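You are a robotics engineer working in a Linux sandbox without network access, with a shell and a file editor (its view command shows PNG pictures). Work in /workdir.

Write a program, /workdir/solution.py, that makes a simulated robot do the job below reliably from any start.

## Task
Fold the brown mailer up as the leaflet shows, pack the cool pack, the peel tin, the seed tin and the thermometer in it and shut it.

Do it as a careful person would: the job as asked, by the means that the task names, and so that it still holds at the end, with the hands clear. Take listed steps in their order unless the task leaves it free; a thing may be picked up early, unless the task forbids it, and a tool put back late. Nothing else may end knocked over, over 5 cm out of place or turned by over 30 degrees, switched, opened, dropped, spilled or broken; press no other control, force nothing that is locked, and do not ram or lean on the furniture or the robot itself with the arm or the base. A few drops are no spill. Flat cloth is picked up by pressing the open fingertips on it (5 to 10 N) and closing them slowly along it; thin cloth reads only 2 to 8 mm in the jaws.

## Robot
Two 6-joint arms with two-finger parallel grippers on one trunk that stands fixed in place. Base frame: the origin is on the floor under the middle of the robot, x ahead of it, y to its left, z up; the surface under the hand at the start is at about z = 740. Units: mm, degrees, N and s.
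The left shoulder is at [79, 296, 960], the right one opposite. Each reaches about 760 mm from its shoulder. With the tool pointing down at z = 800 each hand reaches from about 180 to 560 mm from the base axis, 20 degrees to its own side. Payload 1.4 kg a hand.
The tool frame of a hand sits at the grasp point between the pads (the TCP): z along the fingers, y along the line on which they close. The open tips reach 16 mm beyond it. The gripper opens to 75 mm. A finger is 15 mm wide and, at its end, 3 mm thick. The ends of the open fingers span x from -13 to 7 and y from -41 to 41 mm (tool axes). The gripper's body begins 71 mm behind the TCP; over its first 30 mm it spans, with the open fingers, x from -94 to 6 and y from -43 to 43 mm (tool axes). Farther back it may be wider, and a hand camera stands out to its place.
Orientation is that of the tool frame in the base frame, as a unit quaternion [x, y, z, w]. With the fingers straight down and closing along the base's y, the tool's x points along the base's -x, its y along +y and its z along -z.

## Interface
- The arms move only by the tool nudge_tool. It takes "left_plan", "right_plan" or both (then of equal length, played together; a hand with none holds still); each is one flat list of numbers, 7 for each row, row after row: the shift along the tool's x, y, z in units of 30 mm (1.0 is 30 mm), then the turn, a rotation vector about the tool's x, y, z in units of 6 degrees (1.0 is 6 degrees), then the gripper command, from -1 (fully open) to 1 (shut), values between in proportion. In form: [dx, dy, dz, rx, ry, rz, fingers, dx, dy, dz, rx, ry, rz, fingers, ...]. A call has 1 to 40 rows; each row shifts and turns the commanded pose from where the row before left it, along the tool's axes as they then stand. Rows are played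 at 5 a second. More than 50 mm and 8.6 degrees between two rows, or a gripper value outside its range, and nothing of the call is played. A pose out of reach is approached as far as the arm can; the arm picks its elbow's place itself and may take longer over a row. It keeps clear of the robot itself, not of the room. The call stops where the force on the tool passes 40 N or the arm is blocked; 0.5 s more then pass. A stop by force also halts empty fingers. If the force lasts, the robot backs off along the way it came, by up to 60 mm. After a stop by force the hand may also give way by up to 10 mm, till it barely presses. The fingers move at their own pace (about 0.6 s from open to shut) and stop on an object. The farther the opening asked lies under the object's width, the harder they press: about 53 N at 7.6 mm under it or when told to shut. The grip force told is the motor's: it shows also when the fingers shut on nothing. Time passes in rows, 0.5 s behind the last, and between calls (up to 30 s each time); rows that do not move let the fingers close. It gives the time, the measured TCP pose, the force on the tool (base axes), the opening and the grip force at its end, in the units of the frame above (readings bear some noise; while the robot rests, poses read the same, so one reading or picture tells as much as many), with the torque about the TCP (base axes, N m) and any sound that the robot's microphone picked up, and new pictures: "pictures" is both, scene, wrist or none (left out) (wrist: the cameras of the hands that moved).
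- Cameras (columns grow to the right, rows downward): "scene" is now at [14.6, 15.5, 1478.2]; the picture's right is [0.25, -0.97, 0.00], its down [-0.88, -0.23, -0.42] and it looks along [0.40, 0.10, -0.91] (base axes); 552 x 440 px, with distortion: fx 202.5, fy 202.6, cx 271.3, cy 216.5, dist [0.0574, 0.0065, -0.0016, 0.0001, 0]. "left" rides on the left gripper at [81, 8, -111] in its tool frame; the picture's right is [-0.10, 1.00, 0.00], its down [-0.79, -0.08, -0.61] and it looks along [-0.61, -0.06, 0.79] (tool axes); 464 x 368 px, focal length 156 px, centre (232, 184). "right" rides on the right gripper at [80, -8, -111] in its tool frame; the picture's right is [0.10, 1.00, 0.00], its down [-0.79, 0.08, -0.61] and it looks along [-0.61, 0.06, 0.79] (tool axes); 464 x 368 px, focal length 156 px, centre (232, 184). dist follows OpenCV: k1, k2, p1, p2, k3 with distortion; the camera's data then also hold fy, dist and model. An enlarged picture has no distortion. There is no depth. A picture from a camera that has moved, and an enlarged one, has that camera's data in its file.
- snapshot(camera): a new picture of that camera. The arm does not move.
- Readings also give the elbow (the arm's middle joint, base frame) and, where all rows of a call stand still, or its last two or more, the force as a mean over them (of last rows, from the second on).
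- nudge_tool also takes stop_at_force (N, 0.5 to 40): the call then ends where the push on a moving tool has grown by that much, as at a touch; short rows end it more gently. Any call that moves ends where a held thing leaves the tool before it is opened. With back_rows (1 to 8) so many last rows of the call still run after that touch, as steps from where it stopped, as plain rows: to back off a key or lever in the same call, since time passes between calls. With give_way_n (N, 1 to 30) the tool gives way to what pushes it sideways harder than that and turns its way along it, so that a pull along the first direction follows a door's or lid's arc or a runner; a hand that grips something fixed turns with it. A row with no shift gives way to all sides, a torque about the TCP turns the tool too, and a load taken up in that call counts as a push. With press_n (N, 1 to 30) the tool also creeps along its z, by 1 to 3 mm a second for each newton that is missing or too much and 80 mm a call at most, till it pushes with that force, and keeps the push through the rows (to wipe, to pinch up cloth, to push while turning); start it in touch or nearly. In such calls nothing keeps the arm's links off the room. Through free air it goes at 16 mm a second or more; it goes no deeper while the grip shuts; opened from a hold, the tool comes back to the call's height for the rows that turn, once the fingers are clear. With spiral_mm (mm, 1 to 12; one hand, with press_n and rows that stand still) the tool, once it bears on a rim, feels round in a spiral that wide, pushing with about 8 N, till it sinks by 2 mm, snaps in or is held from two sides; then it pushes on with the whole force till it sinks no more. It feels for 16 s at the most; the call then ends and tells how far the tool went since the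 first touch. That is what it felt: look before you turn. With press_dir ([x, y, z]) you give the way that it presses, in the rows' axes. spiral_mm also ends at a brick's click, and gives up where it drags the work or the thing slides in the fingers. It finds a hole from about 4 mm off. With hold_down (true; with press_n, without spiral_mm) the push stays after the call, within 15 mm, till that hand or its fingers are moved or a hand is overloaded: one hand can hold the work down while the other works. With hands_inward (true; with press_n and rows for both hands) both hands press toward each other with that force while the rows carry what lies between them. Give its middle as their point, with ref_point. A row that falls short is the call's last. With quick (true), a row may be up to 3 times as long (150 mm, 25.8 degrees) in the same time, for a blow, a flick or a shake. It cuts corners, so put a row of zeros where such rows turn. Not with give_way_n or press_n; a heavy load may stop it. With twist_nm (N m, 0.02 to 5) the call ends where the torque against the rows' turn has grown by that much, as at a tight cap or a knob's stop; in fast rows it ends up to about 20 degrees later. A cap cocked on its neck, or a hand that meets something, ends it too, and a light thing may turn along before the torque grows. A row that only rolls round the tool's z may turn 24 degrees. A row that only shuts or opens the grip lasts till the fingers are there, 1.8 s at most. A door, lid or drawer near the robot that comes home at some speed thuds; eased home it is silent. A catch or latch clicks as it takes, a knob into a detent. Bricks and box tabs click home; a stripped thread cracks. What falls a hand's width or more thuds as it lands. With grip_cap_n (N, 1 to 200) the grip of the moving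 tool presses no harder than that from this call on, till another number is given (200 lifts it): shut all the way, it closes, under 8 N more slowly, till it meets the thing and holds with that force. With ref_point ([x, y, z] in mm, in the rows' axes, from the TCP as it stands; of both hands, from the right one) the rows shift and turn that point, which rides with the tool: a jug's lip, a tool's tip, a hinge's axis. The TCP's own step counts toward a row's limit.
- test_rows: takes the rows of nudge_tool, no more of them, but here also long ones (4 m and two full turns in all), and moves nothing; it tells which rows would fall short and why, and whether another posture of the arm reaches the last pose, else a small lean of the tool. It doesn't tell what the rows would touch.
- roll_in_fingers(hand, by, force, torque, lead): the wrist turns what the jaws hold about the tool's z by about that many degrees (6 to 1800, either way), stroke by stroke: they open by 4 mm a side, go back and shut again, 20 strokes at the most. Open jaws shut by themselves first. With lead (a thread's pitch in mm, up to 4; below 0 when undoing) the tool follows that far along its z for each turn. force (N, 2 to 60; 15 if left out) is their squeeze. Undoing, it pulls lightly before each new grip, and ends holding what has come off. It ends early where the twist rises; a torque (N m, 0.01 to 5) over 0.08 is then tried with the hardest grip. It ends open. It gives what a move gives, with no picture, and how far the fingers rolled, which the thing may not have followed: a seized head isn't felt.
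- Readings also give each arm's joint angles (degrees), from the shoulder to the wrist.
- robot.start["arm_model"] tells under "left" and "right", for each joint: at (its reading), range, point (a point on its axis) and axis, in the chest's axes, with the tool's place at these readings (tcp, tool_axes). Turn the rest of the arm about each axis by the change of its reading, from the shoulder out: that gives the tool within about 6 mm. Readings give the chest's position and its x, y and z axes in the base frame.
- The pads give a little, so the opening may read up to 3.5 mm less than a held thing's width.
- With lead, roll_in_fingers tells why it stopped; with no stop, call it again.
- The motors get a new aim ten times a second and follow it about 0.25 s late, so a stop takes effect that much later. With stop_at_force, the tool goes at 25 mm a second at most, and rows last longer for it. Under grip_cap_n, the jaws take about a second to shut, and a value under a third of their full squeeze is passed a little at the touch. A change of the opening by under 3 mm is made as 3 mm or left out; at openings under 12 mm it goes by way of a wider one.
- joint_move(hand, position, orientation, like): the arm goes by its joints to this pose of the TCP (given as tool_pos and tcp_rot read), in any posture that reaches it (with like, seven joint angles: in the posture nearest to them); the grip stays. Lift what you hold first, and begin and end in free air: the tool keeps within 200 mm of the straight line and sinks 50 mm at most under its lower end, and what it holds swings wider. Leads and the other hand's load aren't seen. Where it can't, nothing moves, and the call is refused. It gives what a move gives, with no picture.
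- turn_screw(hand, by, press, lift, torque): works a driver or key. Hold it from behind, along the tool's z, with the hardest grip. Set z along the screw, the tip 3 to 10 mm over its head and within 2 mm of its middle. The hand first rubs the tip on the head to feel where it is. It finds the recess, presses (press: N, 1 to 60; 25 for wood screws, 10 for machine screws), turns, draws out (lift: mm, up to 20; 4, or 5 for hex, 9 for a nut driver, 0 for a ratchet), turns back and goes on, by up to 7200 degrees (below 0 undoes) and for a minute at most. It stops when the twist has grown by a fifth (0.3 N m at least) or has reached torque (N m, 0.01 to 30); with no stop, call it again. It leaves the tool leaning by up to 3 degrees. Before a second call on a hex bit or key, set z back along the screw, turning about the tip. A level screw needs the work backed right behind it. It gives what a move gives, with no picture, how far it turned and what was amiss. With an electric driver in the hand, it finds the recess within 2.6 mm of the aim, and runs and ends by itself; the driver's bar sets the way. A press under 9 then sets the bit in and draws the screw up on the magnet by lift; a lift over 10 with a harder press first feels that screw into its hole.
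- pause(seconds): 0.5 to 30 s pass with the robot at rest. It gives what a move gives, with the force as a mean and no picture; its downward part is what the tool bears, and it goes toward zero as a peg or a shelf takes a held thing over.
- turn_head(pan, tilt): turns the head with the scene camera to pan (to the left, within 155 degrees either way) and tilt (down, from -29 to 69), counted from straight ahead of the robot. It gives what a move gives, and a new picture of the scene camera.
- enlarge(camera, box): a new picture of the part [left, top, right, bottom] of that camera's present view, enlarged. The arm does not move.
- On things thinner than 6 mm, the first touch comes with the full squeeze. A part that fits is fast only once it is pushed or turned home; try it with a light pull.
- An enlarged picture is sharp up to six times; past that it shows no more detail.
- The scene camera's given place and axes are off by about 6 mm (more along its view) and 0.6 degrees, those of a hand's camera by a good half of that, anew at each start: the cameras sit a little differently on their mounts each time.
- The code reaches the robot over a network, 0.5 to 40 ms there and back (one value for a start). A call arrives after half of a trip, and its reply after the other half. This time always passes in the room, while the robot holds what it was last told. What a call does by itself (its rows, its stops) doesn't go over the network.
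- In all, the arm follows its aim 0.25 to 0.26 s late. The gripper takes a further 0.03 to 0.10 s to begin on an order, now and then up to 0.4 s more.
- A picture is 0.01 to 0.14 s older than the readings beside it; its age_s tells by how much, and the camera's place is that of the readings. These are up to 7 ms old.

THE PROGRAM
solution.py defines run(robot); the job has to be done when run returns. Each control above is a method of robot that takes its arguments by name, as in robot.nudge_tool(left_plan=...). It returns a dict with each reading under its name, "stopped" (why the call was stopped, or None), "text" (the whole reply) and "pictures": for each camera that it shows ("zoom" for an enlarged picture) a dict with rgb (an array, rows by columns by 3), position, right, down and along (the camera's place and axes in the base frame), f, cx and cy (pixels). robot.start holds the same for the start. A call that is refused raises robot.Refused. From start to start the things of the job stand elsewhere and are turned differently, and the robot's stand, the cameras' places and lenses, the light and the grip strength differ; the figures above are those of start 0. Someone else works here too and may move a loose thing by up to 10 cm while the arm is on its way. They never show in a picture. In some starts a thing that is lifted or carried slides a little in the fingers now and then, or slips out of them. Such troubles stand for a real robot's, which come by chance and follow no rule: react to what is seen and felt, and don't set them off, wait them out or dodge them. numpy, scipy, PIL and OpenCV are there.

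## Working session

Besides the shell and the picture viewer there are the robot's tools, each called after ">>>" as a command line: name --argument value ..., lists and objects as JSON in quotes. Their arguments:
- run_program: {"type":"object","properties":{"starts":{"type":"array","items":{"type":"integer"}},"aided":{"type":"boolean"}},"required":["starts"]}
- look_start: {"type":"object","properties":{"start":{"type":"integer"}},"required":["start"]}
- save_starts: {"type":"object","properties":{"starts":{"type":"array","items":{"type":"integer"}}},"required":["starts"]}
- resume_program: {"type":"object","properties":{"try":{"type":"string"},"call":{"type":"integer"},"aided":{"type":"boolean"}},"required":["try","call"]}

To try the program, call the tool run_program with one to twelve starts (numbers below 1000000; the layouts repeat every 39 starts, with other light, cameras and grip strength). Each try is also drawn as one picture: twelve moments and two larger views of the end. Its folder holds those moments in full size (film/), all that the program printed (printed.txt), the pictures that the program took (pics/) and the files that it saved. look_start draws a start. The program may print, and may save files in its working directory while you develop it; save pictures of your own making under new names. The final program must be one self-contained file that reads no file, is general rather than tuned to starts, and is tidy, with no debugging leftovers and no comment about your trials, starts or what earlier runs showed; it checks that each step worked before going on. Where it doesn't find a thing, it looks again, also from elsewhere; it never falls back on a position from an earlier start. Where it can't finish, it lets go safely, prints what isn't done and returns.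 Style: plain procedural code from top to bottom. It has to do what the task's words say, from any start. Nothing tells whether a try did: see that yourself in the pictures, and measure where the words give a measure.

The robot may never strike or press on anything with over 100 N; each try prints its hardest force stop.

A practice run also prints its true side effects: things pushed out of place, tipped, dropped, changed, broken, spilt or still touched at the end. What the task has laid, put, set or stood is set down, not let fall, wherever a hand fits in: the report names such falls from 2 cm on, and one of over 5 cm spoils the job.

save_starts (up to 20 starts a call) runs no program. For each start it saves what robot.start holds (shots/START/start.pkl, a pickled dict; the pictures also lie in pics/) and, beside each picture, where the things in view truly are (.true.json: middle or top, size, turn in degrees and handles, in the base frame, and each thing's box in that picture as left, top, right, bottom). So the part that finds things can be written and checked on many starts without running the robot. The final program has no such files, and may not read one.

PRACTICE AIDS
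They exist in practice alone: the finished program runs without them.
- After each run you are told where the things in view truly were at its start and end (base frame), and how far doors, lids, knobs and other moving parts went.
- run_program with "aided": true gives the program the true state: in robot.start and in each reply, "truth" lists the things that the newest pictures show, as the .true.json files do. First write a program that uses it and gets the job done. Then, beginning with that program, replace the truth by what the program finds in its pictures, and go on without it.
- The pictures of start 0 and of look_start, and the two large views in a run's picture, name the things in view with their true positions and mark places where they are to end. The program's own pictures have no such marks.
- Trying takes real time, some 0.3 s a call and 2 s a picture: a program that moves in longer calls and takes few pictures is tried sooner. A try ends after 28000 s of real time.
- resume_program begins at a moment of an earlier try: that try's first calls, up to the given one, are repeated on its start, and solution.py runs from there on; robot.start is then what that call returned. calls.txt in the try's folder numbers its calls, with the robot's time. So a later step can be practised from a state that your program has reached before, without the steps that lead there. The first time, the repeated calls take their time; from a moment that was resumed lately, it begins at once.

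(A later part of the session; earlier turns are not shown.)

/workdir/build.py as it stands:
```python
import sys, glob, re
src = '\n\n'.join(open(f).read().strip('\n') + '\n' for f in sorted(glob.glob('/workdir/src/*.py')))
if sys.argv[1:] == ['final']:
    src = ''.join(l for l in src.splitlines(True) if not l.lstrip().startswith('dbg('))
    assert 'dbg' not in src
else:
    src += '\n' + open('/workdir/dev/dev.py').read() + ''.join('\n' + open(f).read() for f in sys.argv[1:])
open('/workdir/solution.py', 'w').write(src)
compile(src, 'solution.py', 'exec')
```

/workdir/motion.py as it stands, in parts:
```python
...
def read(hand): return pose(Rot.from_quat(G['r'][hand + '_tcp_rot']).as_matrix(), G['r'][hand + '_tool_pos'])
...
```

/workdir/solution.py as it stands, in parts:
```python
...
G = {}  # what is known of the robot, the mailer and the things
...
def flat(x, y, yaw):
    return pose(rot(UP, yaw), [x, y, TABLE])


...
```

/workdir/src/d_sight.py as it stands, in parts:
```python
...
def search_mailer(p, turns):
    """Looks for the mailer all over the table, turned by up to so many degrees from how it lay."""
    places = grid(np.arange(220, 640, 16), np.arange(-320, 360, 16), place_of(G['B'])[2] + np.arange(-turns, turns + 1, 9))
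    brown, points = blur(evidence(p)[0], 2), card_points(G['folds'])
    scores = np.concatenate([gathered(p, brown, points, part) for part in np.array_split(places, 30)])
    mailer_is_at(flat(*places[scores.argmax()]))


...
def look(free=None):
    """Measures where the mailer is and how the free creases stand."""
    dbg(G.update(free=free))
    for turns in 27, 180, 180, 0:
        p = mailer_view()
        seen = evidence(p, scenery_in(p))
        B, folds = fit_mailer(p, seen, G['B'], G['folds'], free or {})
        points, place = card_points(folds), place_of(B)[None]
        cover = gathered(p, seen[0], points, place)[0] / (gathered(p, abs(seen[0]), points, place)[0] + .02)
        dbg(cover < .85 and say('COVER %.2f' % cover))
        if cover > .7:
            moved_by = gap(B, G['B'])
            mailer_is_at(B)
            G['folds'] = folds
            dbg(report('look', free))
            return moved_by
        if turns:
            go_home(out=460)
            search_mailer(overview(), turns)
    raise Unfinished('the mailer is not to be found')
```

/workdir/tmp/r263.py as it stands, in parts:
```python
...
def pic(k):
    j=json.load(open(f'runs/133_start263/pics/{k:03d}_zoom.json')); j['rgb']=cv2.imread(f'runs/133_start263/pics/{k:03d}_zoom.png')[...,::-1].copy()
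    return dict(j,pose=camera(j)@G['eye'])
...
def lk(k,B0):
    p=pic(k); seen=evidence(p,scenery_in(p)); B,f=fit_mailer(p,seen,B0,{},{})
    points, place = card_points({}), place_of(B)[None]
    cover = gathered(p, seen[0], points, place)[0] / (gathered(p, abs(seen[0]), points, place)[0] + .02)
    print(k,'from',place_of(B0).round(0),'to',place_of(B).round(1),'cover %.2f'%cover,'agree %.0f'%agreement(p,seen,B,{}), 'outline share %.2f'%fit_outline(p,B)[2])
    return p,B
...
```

```bash
cd /workdir; python3 - <<'E'
s=open('src/d_sight.py').read()
s=s.replace("""        if cover > .7:
""","""        if cover > (.87 if turns and 'work place' not in G else .7):  # a wide blank covers much of a wrong place too
""")
open('src/d_sight.py','w').write(s)
E
grep -n "def mailer_is_at" -A12 src/*.py | head -30
cat >> tmp/r263.py <<'E'
print('=== search with 27 then local fit')
G['B']=flat(416,-78.4,139); p=pic(159); search_mailer(p,27); lk(159,G['B'])
E
python3 tmp/r263.py | sed -n '/===/,$p'; python3 build.py final; cp solution.py tmp/final_3.py; diff tmp/final_2.py tmp/final_3.py; awk '{ if (length($0)>130) print FILENAME": "FNR }' solution.py | head
```

```text
src/b_mailer.py:53:def mailer_is_at(B):
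src/b_mailer.py-54-    """Notes the mailer's place; what is packed has gone along."""
src/b_mailer.py-55-    for name in G['packed']:
src/b_mailer.py-56-        *place, z = G['things'][name]
src/b_mailer.py-57-        G['things'][name] = np.r_[place_of(B @ inv(G['B']) @ flat(*place)), z]
src/b_mailer.py-58-    G['B'] = B
src/b_mailer.py-59-
src/b_mailer.py-60-
src/b_mailer.py-61-def fold(name):
src/b_mailer.py-62-    """The angle of a panel's crease, as last seen."""
src/b_mailer.py-63-    return G['folds'].get(name, 0)
src/b_mailer.py-64-
src/b_mailer.py-65-
=== search with 27 then local fit
159 from [412.  48. 166.] to [400.7  48.4 170.7] cover 0.97 agree 9933 outline share 0.89
702c702
<         if cover > .7:
---
>         if cover > (.87 if turns and 'work place' not in G else .7):  # a wide blank covers much of a wrong place too
```

>>> run_program --starts '[263,266,267,268,269,283,295,302,270,271,272,273]'

```text
start 263: the program ran to its end; ended at 1042 s after 589 calls; force stops 2, the hardest at 40 N; side effects: none; picture: runs/134_start263/film.png
truly, at the start (base frame, mm): brown mailer middle [418.0, -80.0, 741.0], turned 139.0 degrees; cool pack middle [527.0, 220.0, 749.0], turned 33.0 degrees; brown mailer inside top [416.0, -83.0, 743.0], turned 139.0 degrees; peel tin middle [355.0, 240.0, 749.0], turned -21.0 degrees; seed tin middle [326.0, -395.0, 749.0], turned 30.0 degrees; thermometer middle [524.0, -315.0, 748.0], turned -76.0 degrees; brown mailer right inner wall middle [277.0, 42.0, 741.0], turned to 0.0 degrees (shut 90.0, open 0.0); brown mailer right wall top middle [301.0, 21.0, 741.0], turned to 0.0 degrees (shut 90.0, open 0.0); brown mailer right outer wall middle [325.0, 0.0, 741.0], turned to -0.0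 degrees (shut 90.0, open 0.0); brown mailer right front ear middle [386.0, 59.0, 741.0], turned to -0.0 degrees (shut 90.0, open 0.0); brown mailer right back ear middle [276.0, -69.0, 741.0], turned to 0.0 degrees (shut 90.0, open 0.0); brown mailer lid middle [308.0, -208.0, 741.0], turned to -0.0 degrees (shut 90.0, open 0.0); brown mailer right lid wing middle [229.0, -142.0, 741.0], turned to 0.0 degrees (shut 90.0, open 0.0); brown mailer back wall middle [362.0, -145.0, 741.0], turned to -0.0 degrees (shut 90.0, open 0.0); brown mailer tuck flap middle [256.0, -269.0, 741.0], turned to -0.0 degrees (shut 90.0, open 0.0); brown mailer left lid wing middle [386.0, -276.0, 741.0], turned to 0.0 degrees (shut 90.0, open 0.0)
truly, at the end (base frame, mm): brown mailer middle [403.0, 8.0, 741.0], turned -89.0 degrees; brown mailer left wall top middle [401.0, 98.0, 799.0], turned to 93.0 degrees (shut 90.0, open 0.0); brown mailer left front ear middle [369.0, 97.0, 770.0], turned to 89.5 degrees (shut 90.0, open 0.0); brown mailer left outer wall middle [401.0, 101.0, 771.0], turned to 89.5 degrees (shut 90.0, open 0.0); brown mailer right wall top middle [405.0, -82.0, 800.0], turned to 90.3 degrees (shut 90.0, open 0.0); brown mailer right front ear middle [373.0, -83.0, 770.0], turned to 89.5 degrees (shut 90.0, open 0.0); brown mailer left inner wall middle [402.0, 94.0, 771.0], turned to 86.3 degrees (shut 90.0, open 0.0); brown mailer left lid wing middle [402.0, 88.0, 776.0], turned to 95.7 degrees (shut 90.0, open 0.0); brown mailer right outer wall middle [405.0, -86.0, 771.0], turned to 89.5 degrees (shut 90.0, open 0.0); brown mailer right inner wall middle [405.0, -79.0, 771.0], turned to 89.0 degrees (shut 90.0, open 0.0); brown mailer right lid wing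 middle [405.0, -72.0, 776.0], turned to 95.2 degrees (shut 90.0, open 0.0); brown mailer front wall middle [346.0, 7.0, 770.0], turned to 89.1 degrees (shut 90.0, open 0.0); brown mailer tuck flap middle [349.0, 7.0, 769.0], turned to 88.5 degrees (shut 90.0, open 0.0); brown mailer lid middle [403.0, 8.0, 797.0], turned to 91.1 degrees (shut 90.0, open 0.0); brown mailer back wall middle [459.0, 9.0, 771.0], turned to 91.3 degrees (shut 90.0, open 0.0)
truly, parts that move: brown mailer right inner wall turns from 90 (shut) to 0 (open) degrees: 0 at the start, 0 to 110.4 on the way, 89 at the end; brown mailer right wall top turns from 90 (shut) to 0 (open) degrees: 0 at the start, -1.2 to 95.6 on the way, 90.3 at the end; brown mailer right outer wall turns from 90 (shut) to 0 (open) degrees: -0 at the start, -0.2 to 90.4 on the way, 89.5 at the end; brown mailer right front ear turns from 90 (shut) to 0 (open) degrees: -0 at the start, -41.9 to 145.2 on the way, 89.5 at the end; brown mailer right back ear turns from 90 (shut) to 0 (open) degrees: 0 at the start, -51.5 to 143.2 on the way, 89.5 at the end; brown mailer lid turns from 90 (shut) to 0 (open) degrees: -0 at the start, -55.9 to 91.1 on the way, 91.1 at the end; brown mailer right lid wing turns from 90 (shut) to 0 (open) degrees: 0 at the start, 0 to 164.4 on the way, 95.2 at the end; brown mailer back wall turns from 90 (shut) to 0 (open) degrees: -0 at the start, -0.1 to 154.5 on the way, 91.3 at the end
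The mailer is folded, packed and shut.

start 266: the program ran to its end; ended at 1051 s after 589 calls; force stops 0; side effects: none; picture: runs/134_start266/film.png
truly, at the start (base frame, mm): brown mailer middle [450.0, -18.0, 741.0], turned -80.0 degrees; cool pack middle [328.0, 384.0, 749.0], turned -143.0 degrees; brown mailer inside top [454.0, -17.0, 743.0], turned -80.0 degrees; peel tin middle [466.0, 330.0, 749.0], turned 134.0 degrees; seed tin middle [547.0, -311.0, 749.0], turned -77.0 degrees; thermometer middle [367.0, -301.0, 748.0], turned 116.0 degrees; brown mailer right front ear middle [387.0, -145.0, 741.0], turned to -0.0 degrees (shut 90.0, open 0.0); brown mailer right wall top middle [477.0, -170.0, 741.0], turned to 0.0 degrees (shut 90.0, open 0.0); brown mailer right outer wall middle [471.0, -138.0, 741.0], turned to -0.0 degrees (shut 90.0, open 0.0); brown mailer right inner wall middle [483.0, -202.0, 741.0], turned to 0.0 degrees (shut 90.0, open 0.0); brown mailer front wall middle [366.0, -32.0, 741.0], turned to 0.0 degrees (shut 90.0, open 0.0); brown mailer left front ear middle [347.0, 81.0, 741.0], turned to -0.0 degrees (shut 90.0, open 0.0); brown mailer right back ear middle [553.0, -116.0, 741.0], turned to 0.0 degrees (shut 90.0, open 0.0); brown mailer left wall top middle [423.0, 135.0, 741.0], turned to 0.0 degrees (shut 90.0, open 0.0); brown mailer left inner wall middle [418.0, 166.0, 741.0], turned to 0.0 degrees (shut 90.0, open 0.0); brown mailer left outer wall middle [429.0, 103.0, 741.0], turned to -0.0 degrees (shut 90.0, open 0.0)
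truly, at the end (base frame, mm): brown mailer middle [406.0, -3.0, 741.0], turned -91.0 degrees; brown mailer right wall top middle [405.0, -93.0, 799.0], turned to 91.8 degrees (shut 90.0, open 0.0); brown mailer right front ear middle [373.0, -93.0, 770.0], turned to 89.5 degrees (shut 90.0, open 0.0); brown mailer right outer wall middle [405.0, -97.0, 771.0], turned to 89.5 degrees (shut 90.0, open 0.0); brown mailer left wall top middle [408.0, 87.0, 799.0], turned to 92.7 degrees (shut 90.0, open 0.0); brown mailer left front ear middle [376.0, 88.0, 770.0], turned to 89.5 degrees (shut 90.0, open 0.0); brown mailer right inner wall middle [405.0, -89.0, 771.0], turned to 87.5 degrees (shut 90.0, open 0.0); brown mailer right lid wing middle [405.0, -83.0, 776.0], turned to 95.8 degrees (shut 90.0, open 0.0); brown mailer left outer wall middle [408.0, 90.0, 771.0], turned to 89.5 degrees (shut 90.0, open 0.0); brown mailer left inner wall middle [408.0, 83.0, 771.0], turned to 86.5 degrees (shut 90.0, open 0.0); brown mailer left lid wing middle [408.0, 77.0, 776.0], turned to 95.6 degrees (shut 90.0, open 0.0); brown mailer front wall middle [349.0, -2.0, 770.0], turned to 89.1 degrees (shut 90.0, open 0.0); brown mailer tuck flap middle [352.0, -2.0, 769.0], turned to 88.5 degrees (shut 90.0, open 0.0); brown mailer lid middle [407.0, -3.0, 797.0], turned to 91.1 degrees (shut 90.0, open 0.0); brown mailer back wall middle [462.0, -4.0, 771.0], turned to 91.3 degrees (shut 90.0, open 0.0)
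truly, parts that move: brown mailer right front ear turns from 90 (shut) to 0 (open) degrees: -0 at the start, -29.3 to 144.9 on the way, 89.5 at the end; brown mailer right wall top turns from 90 (shut) to 0 (open) degrees: 0 at the start, -1.4 to 94.3 on the way, 91.8 at the end; brown mailer right outer wall turns from 90 (shut) to 0 (open) degrees: -0 at the start, -0.1 to 90.4 on the way, 89.5 at the end; brown mailer right inner wall turns from 90 (shut) to 0 (open) degrees: 0 at the start, 0 to 109.9 on the way, 87.5 at the end; brown mailer front wall turns from 90 (shut) to 0 (open) degrees: 0 at the start, -0.1 to 147.3 on the way, 89.1 at the end; brown mailer left front ear turns from 90 (shut) to 0 (open) degrees: -0 at the start, -29.3 to 147.2 on the way, 89.5 at the end; brown mailer right back ear turns from 90 (shut) to 0 (open) degrees: 0 at the start, -56 to 142.1 on the way, 89.5 at the end; brown mailer left wall top turns from 90 (shut) to 0 (open) degrees: 0 at the start, -0.5 to 99.4 on the way, 92.7 at the end
The mailer is folded, packed and shut.

start 267: the program ran to its end; ended at 1018 s after 560 calls; force stops 0; side effects: none; picture: runs/134_start267/film.png
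truly, at the start (base frame, mm): brown mailer middle [364.0, 3.0, 741.0], turned -61.0 degrees; cool pack middle [349.0, 340.0, 749.0], turned 132.0 degrees; brown mailer inside top [368.0, 5.0, 743.0], turned -61.0 degrees; peel tin middle [480.0, 272.0, 749.0], turned 42.0 degrees; seed tin middle [432.0, -392.0, 749.0], turned -26.0 degrees; thermometer middle [279.0, -261.0, 748.0], turned -115.0 degrees; brown mailer left outer wall middle [305.0, 110.0, 741.0], turned to -0.0 degrees (shut 90.0, open 0.0); brown mailer left wall top middle [289.0, 138.0, 741.0], turned to 0.0 degrees (shut 90.0, open 0.0); brown mailer left inner wall middle [273.0, 166.0, 741.0], turned to 0.0 degrees (shut 90.0, open 0.0); brown mailer left back ear middle [382.0, 144.0, 741.0], turned to 0.0 degrees (shut 90.0, open 0.0); brown mailer left front ear middle [235.0, 62.0, 741.0], turned to -0.0 degrees (shut 90.0, open 0.0); brown mailer back wall middle [439.0, 45.0, 741.0], turned to -0.0 degrees (shut 90.0, open 0.0); brown mailer right front ear middle [346.0, -138.0, 741.0], turned to -0.0 degrees (shut 90.0, open 0.0); brown mailer front wall middle [290.0, -38.0, 741.0], turned to 0.0 degrees (shut 90.0, open 0.0); brown mailer left lid wing middle [463.0, 176.0, 741.0], turned to 0.0 degrees (shut 90.0, open 0.0); brown mailer right outer wall middle [424.0, -104.0, 741.0], turned to -0.0 degrees (shut 90.0, open 0.0)
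truly, at the end (base frame, mm): brown mailer middle [399.0, 7.0, 741.0], turned -89.0 degrees; brown mailer left wall top middle [398.0, 97.0, 799.0], turned to 92.7 degrees (shut 90.0, open 0.0); brown mailer left front ear middle [366.0, 97.0, 770.0], turned to 89.5 degrees (shut 90.0, open 0.0); brown mailer left outer wall middle [398.0, 101.0, 771.0], turned to 89.5 degrees (shut 90.0, open 0.0); brown mailer left inner wall middle [398.0, 93.0, 771.0], turned to 86.6 degrees (shut 90.0, open 0.0); brown mailer right wall top middle [400.0, -83.0, 799.0], turned to 91.0 degrees (shut 90.0, open 0.0); brown mailer left lid wing middle [398.0, 87.0, 776.0], turned to 94.5 degrees (shut 90.0, open 0.0); brown mailer right front ear middle [368.0, -83.0, 770.0], turned to 89.5 degrees (shut 90.0, open 0.0); brown mailer right outer wall middle [400.0, -86.0, 771.0], turned to 89.5 degrees (shut 90.0, open 0.0); brown mailer right inner wall middle [400.0, -79.0, 771.0], turned to 88.3 degrees (shut 90.0, open 0.0); brown mailer right lid wing middle [401.0, -73.0, 776.0], turned to 95.6 degrees (shut 90.0, open 0.0); brown mailer front wall middle [342.0, 6.0, 770.0], turned to 89.1 degrees (shut 90.0, open 0.0); brown mailer tuck flap middle [345.0, 6.0, 769.0], turned to 88.5 degrees (shut 90.0, open 0.0); brown mailer lid middle [399.0, 7.0, 797.0], turned to 91.1 degrees (shut 90.0, open 0.0); brown mailer back wall middle [455.0, 8.0, 771.0], turned to 91.3 degrees (shut 90.0, open 0.0)
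truly, parts that move: brown mailer left outer wall turns from 90 (shut) to 0 (open) degrees: -0 at the start, -0.2 to 90.4 on the way, 89.5 at the end; brown mailer left wall top turns from 90 (shut) to 0 (open) degrees: 0 at the start, -0.7 to 99.4 on the way, 92.7 at the end; brown mailer left inner wall turns from 90 (shut) to 0 (open) degrees: 0 at the start, -0.1 to 110.1 on the way, 86.6 at the end; brown mailer left back ear turns from 90 (shut) to 0 (open) degrees: 0 at the start, -49.8 to 144 on the way, 89.5 at the end; brown mailer left front ear turns from 90 (shut) to 0 (open) degrees: -0 at the start, -31.2 to 150.3 on the way, 89.5 at the end; brown mailer back wall turns from 90 (shut) to 0 (open) degrees: -0 at the start, -0.1 to 153.9 on the way, 91.3 at the end; brown mailer right front ear turns from 90 (shut) to 0 (open) degrees: -0 at the start, -31.2 to 145.3 on the way, 89.5 at the end; brown mailer front wall turns from 90 (shut) to 0 (open) degrees: 0 at the start, 0 to 147.7 on the way, 89.1 at the end
The mailer is folded, packed and shut.

start 268: the program ran to its end; ended at 1045 s after 581 calls; force stops 0; side effects: none; picture: runs/134_start268/film.png
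truly, at the start (base frame, mm): brown mailer middle [318.0, -15.0, 741.0], turned -111.0 degrees; cool pack middle [283.0, 240.0, 749.0], turned -22.0 degrees; brown mailer inside top [322.0, -16.0, 743.0], turned -111.0 degrees; peel tin middle [424.0, 304.0, 749.0], turned -179.0 degrees; seed tin middle [316.0, -283.0, 749.0], turned -93.0 degrees; thermometer middle [381.0, -286.0, 748.0], turned -93.0 degrees; brown mailer left outer wall middle [361.0, 100.0, 741.0], turned to -0.0 degrees (shut 90.0, open 0.0); brown mailer right outer wall middle [275.0, -130.0, 741.0], turned to -0.0 degrees (shut 90.0, open 0.0); brown mailer right back ear middle [357.0, -152.0, 741.0], turned to 0.0 degrees (shut 90.0, open 0.0); brown mailer left front ear middle [280.0, 122.0, 741.0], turned to -0.0 degrees (shut 90.0, open 0.0); brown mailer left wall top middle [372.0, 130.0, 741.0], turned to 0.0 degrees (shut 90.0, open 0.0); brown mailer right wall top middle [264.0, -160.0, 741.0], turned to 0.0 degrees (shut 90.0, open 0.0); brown mailer left inner wall middle [384.0, 160.0, 741.0], turned to 0.0 degrees (shut 90.0, open 0.0); brown mailer right inner wall middle [253.0, -190.0, 741.0], turned to 0.0 degrees (shut 90.0, open 0.0); brown mailer back wall middle [398.0, -45.0, 741.0], turned to -0.0 degrees (shut 90.0, open 0.0); brown mailer front wall middle [238.0, 15.0, 741.0], turned to 0.0 degrees (shut 90.0, open 0.0)
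truly, at the end (base frame, mm): brown mailer middle [408.0, -2.0, 741.0], turned -91.0 degrees; brown mailer right wall top middle [407.0, -92.0, 799.0], turned to 91.6 degrees (shut 90.0, open 0.0); brown mailer right front ear middle [375.0, -92.0, 770.0], turned to 89.5 degrees (shut 90.0, open 0.0); brown mailer left wall top middle [409.0, 88.0, 799.0], turned to 92.8 degrees (shut 90.0, open 0.0); brown mailer left front ear middle [377.0, 88.0, 770.0], turned to 89.5 degrees (shut 90.0, open 0.0); brown mailer right outer wall middle [407.0, -96.0, 771.0], turned to 89.5 degrees (shut 90.0, open 0.0); brown mailer left outer wall middle [409.0, 91.0, 771.0], turned to 89.5 degrees (shut 90.0, open 0.0); brown mailer right inner wall middle [407.0, -89.0, 771.0], turned to 87.7 degrees (shut 90.0, open 0.0); brown mailer right lid wing middle [407.0, -82.0, 776.0], turned to 95.1 degrees (shut 90.0, open 0.0); brown mailer left inner wall middle [409.0, 84.0, 771.0], turned to 86.5 degrees (shut 90.0, open 0.0); brown mailer left lid wing middle [409.0, 78.0, 776.0], turned to 95.6 degrees (shut 90.0, open 0.0); brown mailer front wall middle [351.0, -2.0, 770.0], turned to 89.1 degrees (shut 90.0, open 0.0); brown mailer tuck flap middle [354.0, -2.0, 769.0], turned to 88.5 degrees (shut 90.0, open 0.0); brown mailer lid middle [408.0, -2.0, 797.0], turned to 91.1 degrees (shut 90.0, open 0.0); brown mailer back wall middle [464.0, -3.0, 771.0], turned to 91.3 degrees (shut 90.0, open 0.0)
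truly, parts that move: brown mailer left outer wall turns from 90 (shut) to 0 (open) degrees: -0 at the start, -0.2 to 90.4 on the way, 89.5 at the end; brown mailer right outer wall turns from 90 (shut) to 0 (open) degrees: -0 at the start, -0.2 to 90.4 on the way, 89.5 at the end; brown mailer right back ear turns from 90 (shut) to 0 (open) degrees: 0 at the start, -43.3 to 141.9 on the way, 89.5 at the end; brown mailer left front ear turns from 90 (shut) to 0 (open) degrees: -0 at the start, -33.2 to 149.1 on the way, 89.5 at the end; brown mailer left wall top turns from 90 (shut) to 0 (open) degrees: 0 at the start, -0.5 to 99.4 on the way, 92.8 at the end; brown mailer right wall top turns from 90 (shut) to 0 (open) degrees: 0 at the start, -0.4 to 93.9 on the way, 91.6 at the end; brown mailer left inner wall turns from 90 (shut) to 0 (open) degrees: 0 at the start, 0 to 109.8 on the way, 86.5 at the end; brown mailer right inner wall turns from 90 (shut) to 0 (open) degrees: 0 at the start, -0.1 to 110.9 on the way, 87.7 at the end
The mailer is folded, packed and shut.

start 269: the program ran to its end; ended at 181 s after 154 calls; force stops 0; side effects: none; picture: runs/134_start269/film.png
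truly, at the start (base frame, mm): brown mailer middle [347.0, -10.0, 741.0], turned -124.0 degrees; cool pack middle [319.0, 382.0, 749.0], turned 167.0 degrees; brown mailer inside top [350.0, -13.0, 743.0], turned -124.0 degrees; peel tin middle [420.0, 293.0, 749.0], turned 29.0 degrees; seed tin middle [322.0, -259.0, 749.0], turned 170.0 degrees; thermometer middle [452.0, -304.0, 748.0], turned -173.0 degrees; brown mailer right back ear middle [352.0, -153.0, 741.0], turned to 0.0 degrees (shut 90.0, open 0.0); brown mailer right lid wing middle [430.0, -191.0, 741.0], turned to 0.0 degrees (shut 90.0, open 0.0); brown mailer right outer wall middle [278.0, -112.0, 741.0], turned to -0.0 degrees (shut 90.0, open 0.0); brown mailer right wall top middle [260.0, -139.0, 741.0], turned to 0.0 degrees (shut 90.0, open 0.0); brown mailer right inner wall middle [242.0, -165.0, 741.0], turned to 0.0 degrees (shut 90.0, open 0.0); brown mailer back wall middle [417.0, -58.0, 741.0], turned to -0.0 degrees (shut 90.0, open 0.0); brown mailer lid middle [487.0, -105.0, 741.0], turned to -0.0 degrees (shut 90.0, open 0.0); brown mailer left front ear middle [341.0, 132.0, 741.0], turned to -0.0 degrees (shut 90.0, open 0.0); brown mailer right front ear middle [212.0, -58.0, 741.0], turned to -0.0 degrees (shut 90.0, open 0.0); brown mailer tuck flap middle [553.0, -150.0, 741.0], turned to -0.0 degrees (shut 90.0, open 0.0)
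truly, at the end (base frame, mm): brown mailer middle [347.0, -10.0, 741.0], turned -124.0 degrees; cool pack middle [319.0, 382.0, 749.0], turned 167.0 degrees; brown mailer inside top [350.0, -13.0, 743.0], turned -124.0 degrees; peel tin middle [420.0, 293.0, 749.0], turned 29.0 degrees; seed tin middle [322.0, -259.0, 749.0], turned 170.0 degrees; thermometer middle [452.0, -304.0, 748.0], turned -173.0 degrees; brown mailer right inner wall middle [242.0, -165.0, 741.0], turned to 0.0 degrees (shut 90.0, open 0.0); brown mailer right back ear middle [352.0, -153.0, 741.0], turned to 0.0 degrees (shut 90.0, open 0.0); brown mailer right wall top middle [260.0, -139.0, 741.0], turned to 0.0 degrees (shut 90.0, open 0.0); brown mailer right lid wing middle [430.0, -191.0, 741.0], turned to 0.0 degrees (shut 90.0, open 0.0); brown mailer left front ear middle [341.0, 132.0, 741.0], turned to -0.0 degrees (shut 90.0, open 0.0); brown mailer right outer wall middle [278.0, -112.0, 741.0], turned to -0.0 degrees (shut 90.0, open 0.0); brown mailer left inner wall middle [451.0, 144.0, 741.0], turned to 0.0 degrees (shut 90.0, open 0.0); brown mailer left wall top middle [433.0, 118.0, 741.0], turned to 0.0 degrees (shut 90.0, open 0.0); brown mailer left outer wall middle [415.0, 91.0, 741.0], turned to -0.0 degrees (shut 90.0, open 0.0); brown mailer right front ear middle [212.0, -58.0, 741.0], turned to -0.0 degrees (shut 90.0, open 0.0)
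truly, parts that move: brown mailer right back ear turns from 90 (shut) to 0 (open) degrees: 0 at the start, 0 to 0 on the way, 0 at the end; brown mailer right lid wing turns from 90 (shut) to 0 (open) degrees: 0 at the start, 0 to 0 on the way, 0 at the end; brown mailer right outer wall turns from 90 (shut) to 0 (open) degrees: -0 at the start, -0 to -0 on the way, -0 at the end; brown mailer right wall top turns from 90 (shut) to 0 (open) degrees: 0 at the start, 0 to 0 on the way, 0 at the end; brown mailer right inner wall turns from 90 (shut) to 0 (open) degrees: 0 at the start, 0 to 0 on the way, 0 at the end; brown mailer back wall turns from 90 (shut) to 0 (open) degrees: -0 at the start, -0 to -0 on the way, -0 at the end; brown mailer lid turns from 90 (shut) to 0 (open) degrees: -0 at the start, -0 to -0 on the way, -0 at the end; brown mailer left front ear turns from 90 (shut) to 0 (open) degrees: -0 at the start, -0 to -0 on the way, -0 at the end
Gave up at finding out where the hands are. Not done: finding the mailer, laying it out, the front and back walls, the right ears, the left ears, the right side wall, the left side wall, packing, shutting the mailer

start 283: the program ran to its end; ended at 1073 s after 592 calls; force stops 0; side effects: none; picture: runs/134_start283/film.png
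truly, at the start (base frame, mm): brown mailer middle [456.0, 132.0, 741.0], turned -85.0 degrees; cool pack middle [624.0, 457.0, 749.0], turned 40.0 degrees; brown mailer inside top [460.0, 132.0, 743.0], turned -85.0 degrees; peel tin middle [532.0, 439.0, 749.0], turned -73.0 degrees; seed tin middle [359.0, -145.0, 749.0], turned -173.0 degrees; thermometer middle [375.0, -67.0, 748.0], turned 44.0 degrees; brown mailer right front ear middle [382.0, 10.0, 741.0], turned to -0.0 degrees (shut 90.0, open 0.0); brown mailer front wall middle [371.0, 124.0, 741.0], turned to 0.0 degrees (shut 90.0, open 0.0); brown mailer right wall top middle [470.0, -22.0, 741.0], turned to 0.0 degrees (shut 90.0, open 0.0); brown mailer right outer wall middle [467.0, 10.0, 741.0], turned to -0.0 degrees (shut 90.0, open 0.0); brown mailer right inner wall middle [473.0, -54.0, 741.0], turned to 0.0 degrees (shut 90.0, open 0.0); brown mailer right back ear middle [550.0, 25.0, 741.0], turned to 0.0 degrees (shut 90.0, open 0.0); brown mailer left front ear middle [361.0, 239.0, 741.0], turned to -0.0 degrees (shut 90.0, open 0.0); brown mailer back wall middle [541.0, 140.0, 741.0], turned to -0.0 degrees (shut 90.0, open 0.0); brown mailer left inner wall middle [439.0, 318.0, 741.0], turned to 0.0 degrees (shut 90.0, open 0.0); brown mailer left outer wall middle [444.0, 254.0, 741.0], turned to -0.0 degrees (shut 90.0, open 0.0)
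truly, at the end (base frame, mm): brown mailer middle [414.0, 8.0, 741.0], turned -90.0 degrees; brown mailer left wall top middle [414.0, 99.0, 799.0], turned to 93.0 degrees (shut 90.0, open 0.0); brown mailer left front ear middle [382.0, 98.0, 770.0], turned to 89.5 degrees (shut 90.0, open 0.0); brown mailer left outer wall middle [414.0, 102.0, 771.0], turned to 89.5 degrees (shut 90.0, open 0.0); brown mailer right wall top middle [414.0, -82.0, 799.0], turned to 91.7 degrees (shut 90.0, open 0.0); brown mailer right front ear middle [382.0, -82.0, 770.0], turned to 89.5 degrees (shut 90.0, open 0.0); brown mailer left inner wall middle [414.0, 95.0, 771.0], turned to 86.3 degrees (shut 90.0, open 0.0); brown mailer left lid wing middle [414.0, 90.0, 776.0], turned to 91.6 degrees (shut 90.0, open 0.0); brown mailer right outer wall middle [414.0, -85.0, 771.0], turned to 89.5 degrees (shut 90.0, open 0.0); brown mailer right inner wall middle [414.0, -78.0, 771.0], turned to 87.6 degrees (shut 90.0, open 0.0); brown mailer right lid wing middle [414.0, -71.0, 776.0], turned to 95.8 degrees (shut 90.0, open 0.0); brown mailer front wall middle [357.0, 8.0, 770.0], turned to 89.1 degrees (shut 90.0, open 0.0); brown mailer tuck flap middle [360.0, 8.0, 769.0], turned to 88.4 degrees (shut 90.0, open 0.0); brown mailer lid middle [414.0, 8.0, 797.0], turned to 91.1 degrees (shut 90.0, open 0.0); brown mailer back wall middle [470.0, 8.0, 771.0], turned to 91.3 degrees (shut 90.0, open 0.0)
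truly, parts that move: brown mailer right front ear turns from 90 (shut) to 0 (open) degrees: -0 at the start, -46.1 to 146.6 on the way, 89.5 at the end; brown mailer front wall turns from 90 (shut) to 0 (open) degrees: 0 at the start, 0 to 151.4 on the way, 89.1 at the end; brown mailer right wall top turns from 90 (shut) to 0 (open) degrees: 0 at the start, -1.4 to 95.8 on the way, 91.7 at the end; brown mailer right outer wall turns from 90 (shut) to 0 (open) degrees: -0 at the start, -0.2 to 90.4 on the way, 89.5 at the end; brown mailer right inner wall turns from 90 (shut) to 0 (open) degrees: 0 at the start, -0.8 to 109.7 on the way, 87.6 at the end; brown mailer right back ear turns from 90 (shut) to 0 (open) degrees: 0 at the start, -64.8 to 140.6 on the way, 89.5 at the end; brown mailer left front ear turns from 90 (shut) to 0 (open) degrees: -0 at the start, -46.1 to 146.2 on the way, 89.5 at the end; brown mailer back wall turns from 90 (shut) to 0 (open) degrees: -0 at the start, -0.4 to 158.6 on the way, 91.3 at the end
The mailer is folded, packed and shut.

start 295: the program ran to its end; ended at 1070 s after 586 calls; force stops 0; side effects: none; picture: runs/134_start295/film.png
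truly, at the start (base frame, mm): brown mailer middle [491.0, 126.0, 741.0], turned -116.0 degrees; cool pack middle [465.0, 388.0, 749.0], turned -63.0 degrees; brown mailer inside top [494.0, 124.0, 743.0], turned -116.0 degrees; peel tin middle [591.0, 403.0, 749.0], turned -72.0 degrees; seed tin middle [416.0, -138.0, 749.0], turned 22.0 degrees; thermometer middle [488.0, -252.0, 748.0], turned -174.0 degrees; brown mailer right inner wall middle [407.0, -41.0, 741.0], turned to 0.0 degrees (shut 90.0, open 0.0); brown mailer right wall top middle [422.0, -13.0, 741.0], turned to 0.0 degrees (shut 90.0, open 0.0); brown mailer right front ear middle [364.0, 61.0, 741.0], turned to -0.0 degrees (shut 90.0, open 0.0); brown mailer right outer wall middle [436.0, 16.0, 741.0], turned to -0.0 degrees (shut 90.0, open 0.0); brown mailer right back ear middle [515.0, -14.0, 741.0], turned to 0.0 degrees (shut 90.0, open 0.0); brown mailer front wall middle [414.0, 164.0, 741.0], turned to 0.0 degrees (shut 90.0, open 0.0); brown mailer right lid wing middle [597.0, -42.0, 741.0], turned to 0.0 degrees (shut 90.0, open 0.0); brown mailer back wall middle [567.0, 88.0, 741.0], turned to -0.0 degrees (shut 90.0, open 0.0); brown mailer lid middle [642.0, 50.0, 741.0], turned to -0.0 degrees (shut 90.0, open 0.0); brown mailer left front ear middle [467.0, 266.0, 741.0], turned to -0.0 degrees (shut 90.0, open 0.0)
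truly, at the end (base frame, mm): brown mailer middle [431.0, -4.0, 741.0], turned -92.0 degrees; brown mailer right wall top middle [429.0, -94.0, 800.0], turned to 87.9 degrees (shut 90.0, open 0.0); brown mailer right front ear middle [397.0, -93.0, 770.0], turned to 89.5 degrees (shut 90.0, open 0.0); brown mailer left front ear middle [402.0, 87.0, 770.0], turned to 89.5 degrees (shut 90.0, open 0.0); brown mailer right outer wall middle [429.0, -97.0, 771.0], turned to 89.5 degrees (shut 90.0, open 0.0); brown mailer left wall top middle [434.0, 86.0, 799.0], turned to 93.1 degrees (shut 90.0, open 0.0); brown mailer right inner wall middle [429.0, -90.0, 771.0], turned to 91.4 degrees (shut 90.0, open 0.0); brown mailer right lid wing middle [429.0, -84.0, 776.0], turned to 95.3 degrees (shut 90.0, open 0.0); brown mailer left outer wall middle [434.0, 90.0, 771.0], turned to 89.5 degrees (shut 90.0, open 0.0); brown mailer left inner wall middle [434.0, 83.0, 771.0], turned to 86.2 degrees (shut 90.0, open 0.0); brown mailer left lid wing middle [434.0, 77.0, 776.0], turned to 93.9 degrees (shut 90.0, open 0.0); brown mailer front wall middle [375.0, -2.0, 770.0], turned to 89.1 degrees (shut 90.0, open 0.0); brown mailer tuck flap middle [378.0, -2.0, 769.0], turned to 88.5 degrees (shut 90.0, open 0.0); brown mailer lid middle [432.0, -4.0, 797.0], turned to 91.1 degrees (shut 90.0, open 0.0); brown mailer back wall middle [487.0, -5.0, 771.0], turned to 91.3 degrees (shut 90.0, open 0.0)
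truly, parts that move: brown mailer right inner wall turns from 90 (shut) to 0 (open) degrees: 0 at the start, 0 to 111.7 on the way, 91.4 at the end; brown mailer right wall top turns from 90 (shut) to 0 (open) degrees: 0 at the start, -2.5 to 94.2 on the way, 87.9 at the end; brown mailer right front ear turns from 90 (shut) to 0 (open) degrees: -0 at the start, -28.1 to 144.8 on the way, 89.5 at the end; brown mailer right outer wall turns from 90 (shut) to 0 (open) degrees: -0 at the start, -0.7 to 90.4 on the way, 89.5 at the end; brown mailer right back ear turns from 90 (shut) to 0 (open) degrees: 0 at the start, -71.6 to 143.7 on the way, 89.5 at the end; brown mailer front wall turns from 90 (shut) to 0 (open) degrees: 0 at the start, 0 to 147 on the way, 89.1 at the end; brown mailer right lid wing turns from 90 (shut) to 0 (open) degrees: 0 at the start, -2.6 to 164.5 on the way, 95.3 at the end; brown mailer back wall turns from 90 (shut) to 0 (open) degrees: -0 at the start, -0.4 to 160.4 on the way, 91.3 at the end
The mailer is folded, packed and shut.

start 302: the program ran to its end; ended at 1037 s after 575 calls; force stops 1, the hardest at 40 N; side effects: none; picture: runs/134_start302/film.png
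truly, at the start (base frame, mm): brown mailer middle [418.0, -80.0, 741.0], turned 139.0 degrees; cool pack middle [527.0, 220.0, 749.0], turned 33.0 degrees; brown mailer inside top [416.0, -83.0, 743.0], turned 139.0 degrees; peel tin middle [355.0, 240.0, 749.0], turned -21.0 degrees; seed tin middle [326.0, -395.0, 749.0], turned 30.0 degrees; thermometer middle [524.0, -315.0, 748.0], turned -76.0 degrees; brown mailer right inner wall middle [277.0, 42.0, 741.0], turned to 0.0 degrees (shut 90.0, open 0.0); brown mailer lid middle [308.0, -208.0, 741.0], turned to -0.0 degrees (shut 90.0, open 0.0); brown mailer right wall top middle [301.0, 21.0, 741.0], turned to 0.0 degrees (shut 90.0, open 0.0); brown mailer right outer wall middle [325.0, 0.0, 741.0], turned to -0.0 degrees (shut 90.0, open 0.0); brown mailer left lid wing middle [386.0, -276.0, 741.0], turned to 0.0 degrees (shut 90.0, open 0.0); brown mailer tuck flap middle [256.0, -269.0, 741.0], turned to -0.0 degrees (shut 90.0, open 0.0); brown mailer back wall middle [362.0, -145.0, 741.0], turned to -0.0 degrees (shut 90.0, open 0.0); brown mailer right front ear middle [386.0, 59.0, 741.0], turned to -0.0 degrees (shut 90.0, open 0.0); brown mailer right back ear middle [276.0, -69.0, 741.0], turned to 0.0 degrees (shut 90.0, open 0.0); brown mailer left back ear middle [450.0, -218.0, 741.0], turned to 0.0 degrees (shut 90.0, open 0.0)
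truly, at the end (base frame, mm): brown mailer middle [408.0, 1.0, 741.0], turned -90.0 degrees; brown mailer left wall top middle [408.0, 91.0, 799.0], turned to 92.7 degrees (shut 90.0, open 0.0); brown mailer right wall top middle [409.0, -89.0, 800.0], turned to 89.5 degrees (shut 90.0, open 0.0); brown mailer left front ear middle [376.0, 91.0, 770.0], turned to 89.5 degrees (shut 90.0, open 0.0); brown mailer right front ear middle [376.0, -89.0, 770.0], turned to 89.5 degrees (shut 90.0, open 0.0); brown mailer left outer wall middle [408.0, 95.0, 771.0], turned to 89.5 degrees (shut 90.0, open 0.0); brown mailer right outer wall middle [409.0, -92.0, 771.0], turned to 89.5 degrees (shut 90.0, open 0.0); brown mailer left inner wall middle [408.0, 88.0, 771.0], turned to 86.6 degrees (shut 90.0, open 0.0); brown mailer right inner wall middle [408.0, -85.0, 771.0], turned to 89.8 degrees (shut 90.0, open 0.0); brown mailer left lid wing middle [408.0, 81.0, 776.0], turned to 95.4 degrees (shut 90.0, open 0.0); brown mailer right lid wing middle [409.0, -78.0, 776.0], turned to 96.5 degrees (shut 90.0, open 0.0); brown mailer front wall middle [351.0, 1.0, 770.0], turned to 89.1 degrees (shut 90.0, open 0.0); brown mailer tuck flap middle [354.0, 1.0, 769.0], turned to 88.5 degrees (shut 90.0, open 0.0); brown mailer lid middle [409.0, 1.0, 797.0], turned to 91.1 degrees (shut 90.0, open 0.0); brown mailer back wall middle [464.0, 1.0, 771.0], turned to 91.3 degrees (shut 90.0, open 0.0)
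truly, parts that move: brown mailer right inner wall turns from 90 (shut) to 0 (open) degrees: 0 at the start, -0.1 to 110 on the way, 89.8 at the end; brown mailer lid turns from 90 (shut) to 0 (open) degrees: -0 at the start, -56.2 to 91.1 on the way, 91.1 at the end; brown mailer right wall top turns from 90 (shut) to 0 (open) degrees: 0 at the start, -0.3 to 98.1 on the way, 89.5 at the end; brown mailer right outer wall turns from 90 (shut) to 0 (open) degrees: -0 at the start, -0.2 to 90.4 on the way, 89.5 at the end; brown mailer left lid wing turns from 90 (shut) to 0 (open) degrees: 0 at the start, -6.4 to 163.5 on the way, 95.4 at the end; brown mailer tuck flap turns from 90 (shut) to 0 (open) degrees: -0 at the start, -0.1 to 125.1 on the way, 88.5 at the end; brown mailer back wall turns from 90 (shut) to 0 (open) degrees: -0 at the start, -0.3 to 154.6 on the way, 91.3 at the end; brown mailer right front ear turns from 90 (shut) to 0 (open) degrees: -0 at the start, -38.3 to 143.5 on the way, 89.5 at the end
The mailer is folded, packed and shut.

start 270: the program ran to its end; ended at 1150 s after 631 calls; force stops 0; side effects: none; picture: runs/134_start270/film.png
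truly, at the start (base frame, mm): brown mailer middle [339.0, 86.0, 741.0], turned 132.0 degrees; cool pack middle [418.0, 430.0, 749.0], turned -39.0 degrees; brown mailer inside top [336.0, 83.0, 743.0], turned 132.0 degrees; peel tin middle [375.0, 343.0, 749.0], turned -175.0 degrees; seed tin middle [435.0, -315.0, 749.0], turned 71.0 degrees; thermometer middle [432.0, -232.0, 748.0], turned -71.0 degrees; brown mailer right front ear middle [324.0, 227.0, 741.0], turned to -0.0 degrees (shut 90.0, open 0.0); brown mailer left lid wing middle [282.0, -105.0, 741.0], turned to 0.0 degrees (shut 90.0, open 0.0); brown mailer front wall middle [402.0, 143.0, 741.0], turned to 0.0 degrees (shut 90.0, open 0.0); brown mailer lid middle [214.0, -28.0, 741.0], turned to -0.0 degrees (shut 90.0, open 0.0); brown mailer left back ear middle [354.0, -56.0, 741.0], turned to 0.0 degrees (shut 90.0, open 0.0); brown mailer right outer wall middle [257.0, 176.0, 741.0], turned to -0.0 degrees (shut 90.0, open 0.0); brown mailer back wall middle [276.0, 28.0, 741.0], turned to -0.0 degrees (shut 90.0, open 0.0); brown mailer right wall top middle [235.0, 200.0, 741.0], turned to 0.0 degrees (shut 90.0, open 0.0); brown mailer right inner wall middle [214.0, 224.0, 741.0], turned to 0.0 degrees (shut 90.0, open 0.0); brown mailer tuck flap middle [154.0, -82.0, 741.0], turned to -0.0 degrees (shut 90.0, open 0.0)
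truly, at the end (base frame, mm): brown mailer middle [421.0, 9.0, 741.0], turned -88.0 degrees; brown mailer left wall top middle [419.0, 99.0, 799.0], turned to 92.7 degrees (shut 90.0, open 0.0); brown mailer left front ear middle [387.0, 98.0, 770.0], turned to 89.5 degrees (shut 90.0, open 0.0); brown mailer right wall top middle [424.0, -81.0, 800.0], turned to 87.2 degrees (shut 90.0, open 0.0); brown mailer right front ear middle [392.0, -82.0, 770.0], turned to 89.5 degrees (shut 90.0, open 0.0); brown mailer left outer wall middle [419.0, 103.0, 771.0], turned to 89.5 degrees (shut 90.0, open 0.0); brown mailer right outer wall middle [424.0, -84.0, 771.0], turned to 89.5 degrees (shut 90.0, open 0.0); brown mailer left inner wall middle [419.0, 95.0, 771.0], turned to 86.6 degrees (shut 90.0, open 0.0); brown mailer left lid wing middle [419.0, 90.0, 776.0], turned to 93.9 degrees (shut 90.0, open 0.0); brown mailer right inner wall middle [424.0, -77.0, 771.0], turned to 92.1 degrees (shut 90.0, open 0.0); brown mailer right lid wing middle [424.0, -71.0, 776.0], turned to 95.6 degrees (shut 90.0, open 0.0); brown mailer front wall middle [364.0, 7.0, 770.0], turned to 89.1 degrees (shut 90.0, open 0.0); brown mailer tuck flap middle [367.0, 8.0, 769.0], turned to 88.5 degrees (shut 90.0, open 0.0); brown mailer lid middle [422.0, 9.0, 797.0], turned to 91.1 degrees (shut 90.0, open 0.0); brown mailer back wall middle [477.0, 11.0, 771.0], turned to 91.3 degrees (shut 90.0, open 0.0)
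truly, parts that move: brown mailer right front ear turns from 90 (shut) to 0 (open) degrees: -0 at the start, -26.3 to 140 on the way, 89.5 at the end; brown mailer left lid wing turns from 90 (shut) to 0 (open) degrees: 0 at the start, -7.2 to 158.9 on the way, 93.9 at the end; brown mailer front wall turns from 90 (shut) to 0 (open) degrees: 0 at the start, 0 to 145.8 on the way, 89.1 at the end; brown mailer lid turns from 90 (shut) to 0 (open) degrees: -0 at the start, -54.5 to 91.1 on the way, 91.1 at the end; brown mailer left back ear turns from 90 (shut) to 0 (open) degrees: 0 at the start, -41.1 to 152.2 on the way, 89.5 at the end; brown mailer right outer wall turns from 90 (shut) to 0 (open) degrees: -0 at the start, -0.1 to 90.5 on the way, 89.5 at the end; brown mailer back wall turns from 90 (shut) to 0 (open) degrees: -0 at the start, -0.1 to 151.5 on the way, 91.3 at the end; brown mailer right wall top turns from 90 (shut) to 0 (open) degrees: 0 at the start, -0.6 to 89.1 on the way, 87.2 at the end
The mailer is folded, packed and shut.

start 271: the program ran to its end; ended at 1023 s after 570 calls; force stops 2, the hardest at 40 N; side effects: none; picture: runs/134_start271/film.png
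truly, at the start (base frame, mm): brown mailer middle [490.0, -124.0, 741.0], turned -17.0 degrees; cool pack middle [518.0, 209.0, 749.0], turned 56.0 degrees; brown mailer inside top [491.0, -120.0, 743.0], turned -17.0 degrees; peel tin middle [362.0, 112.0, 749.0], turned -84.0 degrees; seed tin middle [371.0, -349.0, 749.0], turned 1.0 degrees; thermometer middle [384.0, -435.0, 748.0], turned -104.0 degrees; brown mailer left inner wall middle [312.0, -69.0, 741.0], turned to -0.0 degrees (shut 90.0, open 0.0); brown mailer left wall top middle [342.0, -78.0, 741.0], turned to -0.0 degrees (shut 90.0, open 0.0); brown mailer left back ear middle [405.0, -10.0, 741.0], turned to 0.0 degrees (shut 90.0, open 0.0); brown mailer left outer wall middle [373.0, -88.0, 741.0], turned to -0.0 degrees (shut 90.0, open 0.0); brown mailer left lid wing middle [442.0, 69.0, 741.0], turned to 0.0 degrees (shut 90.0, open 0.0); brown mailer left front ear middle [356.0, -170.0, 741.0], turned to -0.0 degrees (shut 90.0, open 0.0); brown mailer front wall middle [465.0, -205.0, 741.0], turned to 0.0 degrees (shut 90.0, open 0.0); brown mailer back wall middle [515.0, -42.0, 741.0], turned to -0.0 degrees (shut 90.0, open 0.0); brown mailer lid middle [540.0, 38.0, 741.0], turned to -0.0 degrees (shut 90.0, open 0.0); brown mailer tuck flap middle [564.0, 115.0, 741.0], turned to -0.0 degrees (shut 90.0, open 0.0)
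truly, at the end (base frame, mm): brown mailer middle [415.0, 18.0, 741.0], turned -90.0 degrees; brown mailer left wall top middle [415.0, 108.0, 799.0], turned to 92.9 degrees (shut 90.0, open 0.0); brown mailer left front ear middle [383.0, 108.0, 770.0], turned to 89.5 degrees (shut 90.0, open 0.0); brown mailer left outer wall middle [415.0, 111.0, 771.0], turned to 89.5 degrees (shut 90.0, open 0.0); brown mailer left inner wall middle [415.0, 104.0, 771.0], turned to 86.4 degrees (shut 90.0, open 0.0); brown mailer left lid wing middle [415.0, 99.0, 776.0], turned to 93.1 degrees (shut 90.0, open 0.0); brown mailer right wall top middle [415.0, -72.0, 799.0], turned to 91.7 degrees (shut 90.0, open 0.0); brown mailer right front ear middle [383.0, -72.0, 770.0], turned to 89.5 degrees (shut 90.0, open 0.0); brown mailer right outer wall middle [415.0, -76.0, 771.0], turned to 89.5 degrees (shut 90.0, open 0.0); brown mailer right inner wall middle [415.0, -69.0, 771.0], turned to 87.6 degrees (shut 90.0, open 0.0); brown mailer right lid wing middle [415.0, -62.0, 776.0], turned to 94.7 degrees (shut 90.0, open 0.0); brown mailer front wall middle [358.0, 18.0, 770.0], turned to 89.2 degrees (shut 90.0, open 0.0); brown mailer tuck flap middle [361.0, 18.0, 769.0], turned to 88.4 degrees (shut 90.0, open 0.0); brown mailer lid middle [415.0, 18.0, 797.0], turned to 91.1 degrees (shut 90.0, open 0.0); brown mailer back wall middle [471.0, 18.0, 771.0], turned to 91.3 degrees (shut 90.0, open 0.0)
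truly, parts that move: brown mailer left inner wall turns from 90 (shut) to 0 (open) degrees: -0 at the start, -0.1 to 108.5 on the way, 86.4 at the end; brown mailer left wall top turns from 90 (shut) to 0 (open) degrees: -0 at the start, -0.2 to 99.4 on the way, 92.9 at the end; brown mailer left back ear turns from 90 (shut) to 0 (open) degrees: 0 at the start, -62.3 to 144.4 on the way, 89.5 at the end; brown mailer left outer wall turns from 90 (shut) to 0 (open) degrees: -0 at the start, -0.4 to 90.5 on the way, 89.5 at the end; brown mailer left lid wing turns from 90 (shut) to 0 (open) degrees: 0 at the start, 0 to 157.2 on the way, 93.1 at the end; brown mailer left front ear turns from 90 (shut) to 0 (open) degrees: -0 at the start, -37.4 to 148.5 on the way, 89.5 at the end; brown mailer front wall turns from 90 (shut) to 0 (open) degrees: 0 at the start, 0 to 149.1 on the way, 89.2 at the end; brown mailer back wall turns from 90 (shut) to 0 (open) degrees: -0 at the start, -0.1 to 157.7 on the way, 91.3 at the end
The mailer is folded, packed and shut.

start 272: the program ran to its end; ended at 1042 s after 570 calls; force stops 0; side effects: none; picture: runs/134_start272/film.png
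truly, at the start (base frame, mm): brown mailer middle [507.0, -41.0, 741.0], turned 55.0 degrees; cool pack middle [339.0, 364.0, 749.0], turned -30.0 degrees; brown mailer inside top [504.0, -39.0, 743.0], turned 55.0 degrees; peel tin middle [334.0, 250.0, 749.0], turned 141.0 degrees; seed tin middle [286.0, -258.0, 749.0], turned 128.0 degrees; thermometer middle [398.0, -351.0, 748.0], turned 62.0 degrees; brown mailer right lid wing middle [428.0, 142.0, 741.0], turned to 0.0 degrees (shut 90.0, open 0.0); brown mailer tuck flap middle [303.0, 103.0, 741.0], turned to -0.0 degrees (shut 90.0, open 0.0); brown mailer lid middle [369.0, 57.0, 741.0], turned to -0.0 degrees (shut 90.0, open 0.0); brown mailer left back ear middle [372.0, -86.0, 741.0], turned to 0.0 degrees (shut 90.0, open 0.0); brown mailer left inner wall middle [399.0, -193.0, 741.0], turned to 0.0 degrees (shut 90.0, open 0.0); brown mailer right back ear middle [505.0, 101.0, 741.0], turned to 0.0 degrees (shut 90.0, open 0.0); brown mailer left wall top middle [417.0, -168.0, 741.0], turned to 0.0 degrees (shut 90.0, open 0.0); brown mailer left lid wing middle [308.0, -27.0, 741.0], turned to 0.0 degrees (shut 90.0, open 0.0); brown mailer back wall middle [437.0, 8.0, 741.0], turned to -0.0 degrees (shut 90.0, open 0.0); brown mailer left outer wall middle [436.0, -141.0, 741.0], turned to -0.0 degrees (shut 90.0, open 0.0)
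truly, at the end (base frame, mm): brown mailer middle [392.0, 14.0, 741.0], turned -90.0 degrees; brown mailer left wall top middle [392.0, 105.0, 799.0], turned to 93.1 degrees (shut 90.0, open 0.0); brown mailer left front ear middle [361.0, 105.0, 770.0], turned to 89.5 degrees (shut 90.0, open 0.0); brown mailer left outer wall middle [393.0, 108.0, 771.0], turned to 89.5 degrees (shut 90.0, open 0.0); brown mailer left inner wall middle [392.0, 101.0, 771.0], turned to 86.2 degrees (shut 90.0, open 0.0); brown mailer left lid wing middle [393.0, 94.0, 776.0], turned to 95.5 degrees (shut 90.0, open 0.0); brown mailer right wall top middle [391.0, -76.0, 799.0], turned to 91.5 degrees (shut 90.0, open 0.0); brown mailer right front ear middle [359.0, -76.0, 770.0], turned to 89.5 degrees (shut 90.0, open 0.0); brown mailer right outer wall middle [391.0, -79.0, 771.0], turned to 89.5 degrees (shut 90.0, open 0.0); brown mailer right inner wall middle [391.0, -72.0, 771.0], turned to 87.8 degrees (shut 90.0, open 0.0); brown mailer right lid wing middle [392.0, -65.0, 776.0], turned to 95.9 degrees (shut 90.0, open 0.0); brown mailer front wall middle [335.0, 15.0, 770.0], turned to 89.2 degrees (shut 90.0, open 0.0); brown mailer tuck flap middle [338.0, 15.0, 769.0], turned to 88.4 degrees (shut 90.0, open 0.0); brown mailer lid middle [392.0, 14.0, 797.0], turned to 91.2 degrees (shut 90.0, open 0.0); brown mailer back wall middle [448.0, 14.0, 771.0], turned to 91.3 degrees (shut 90.0, open 0.0)
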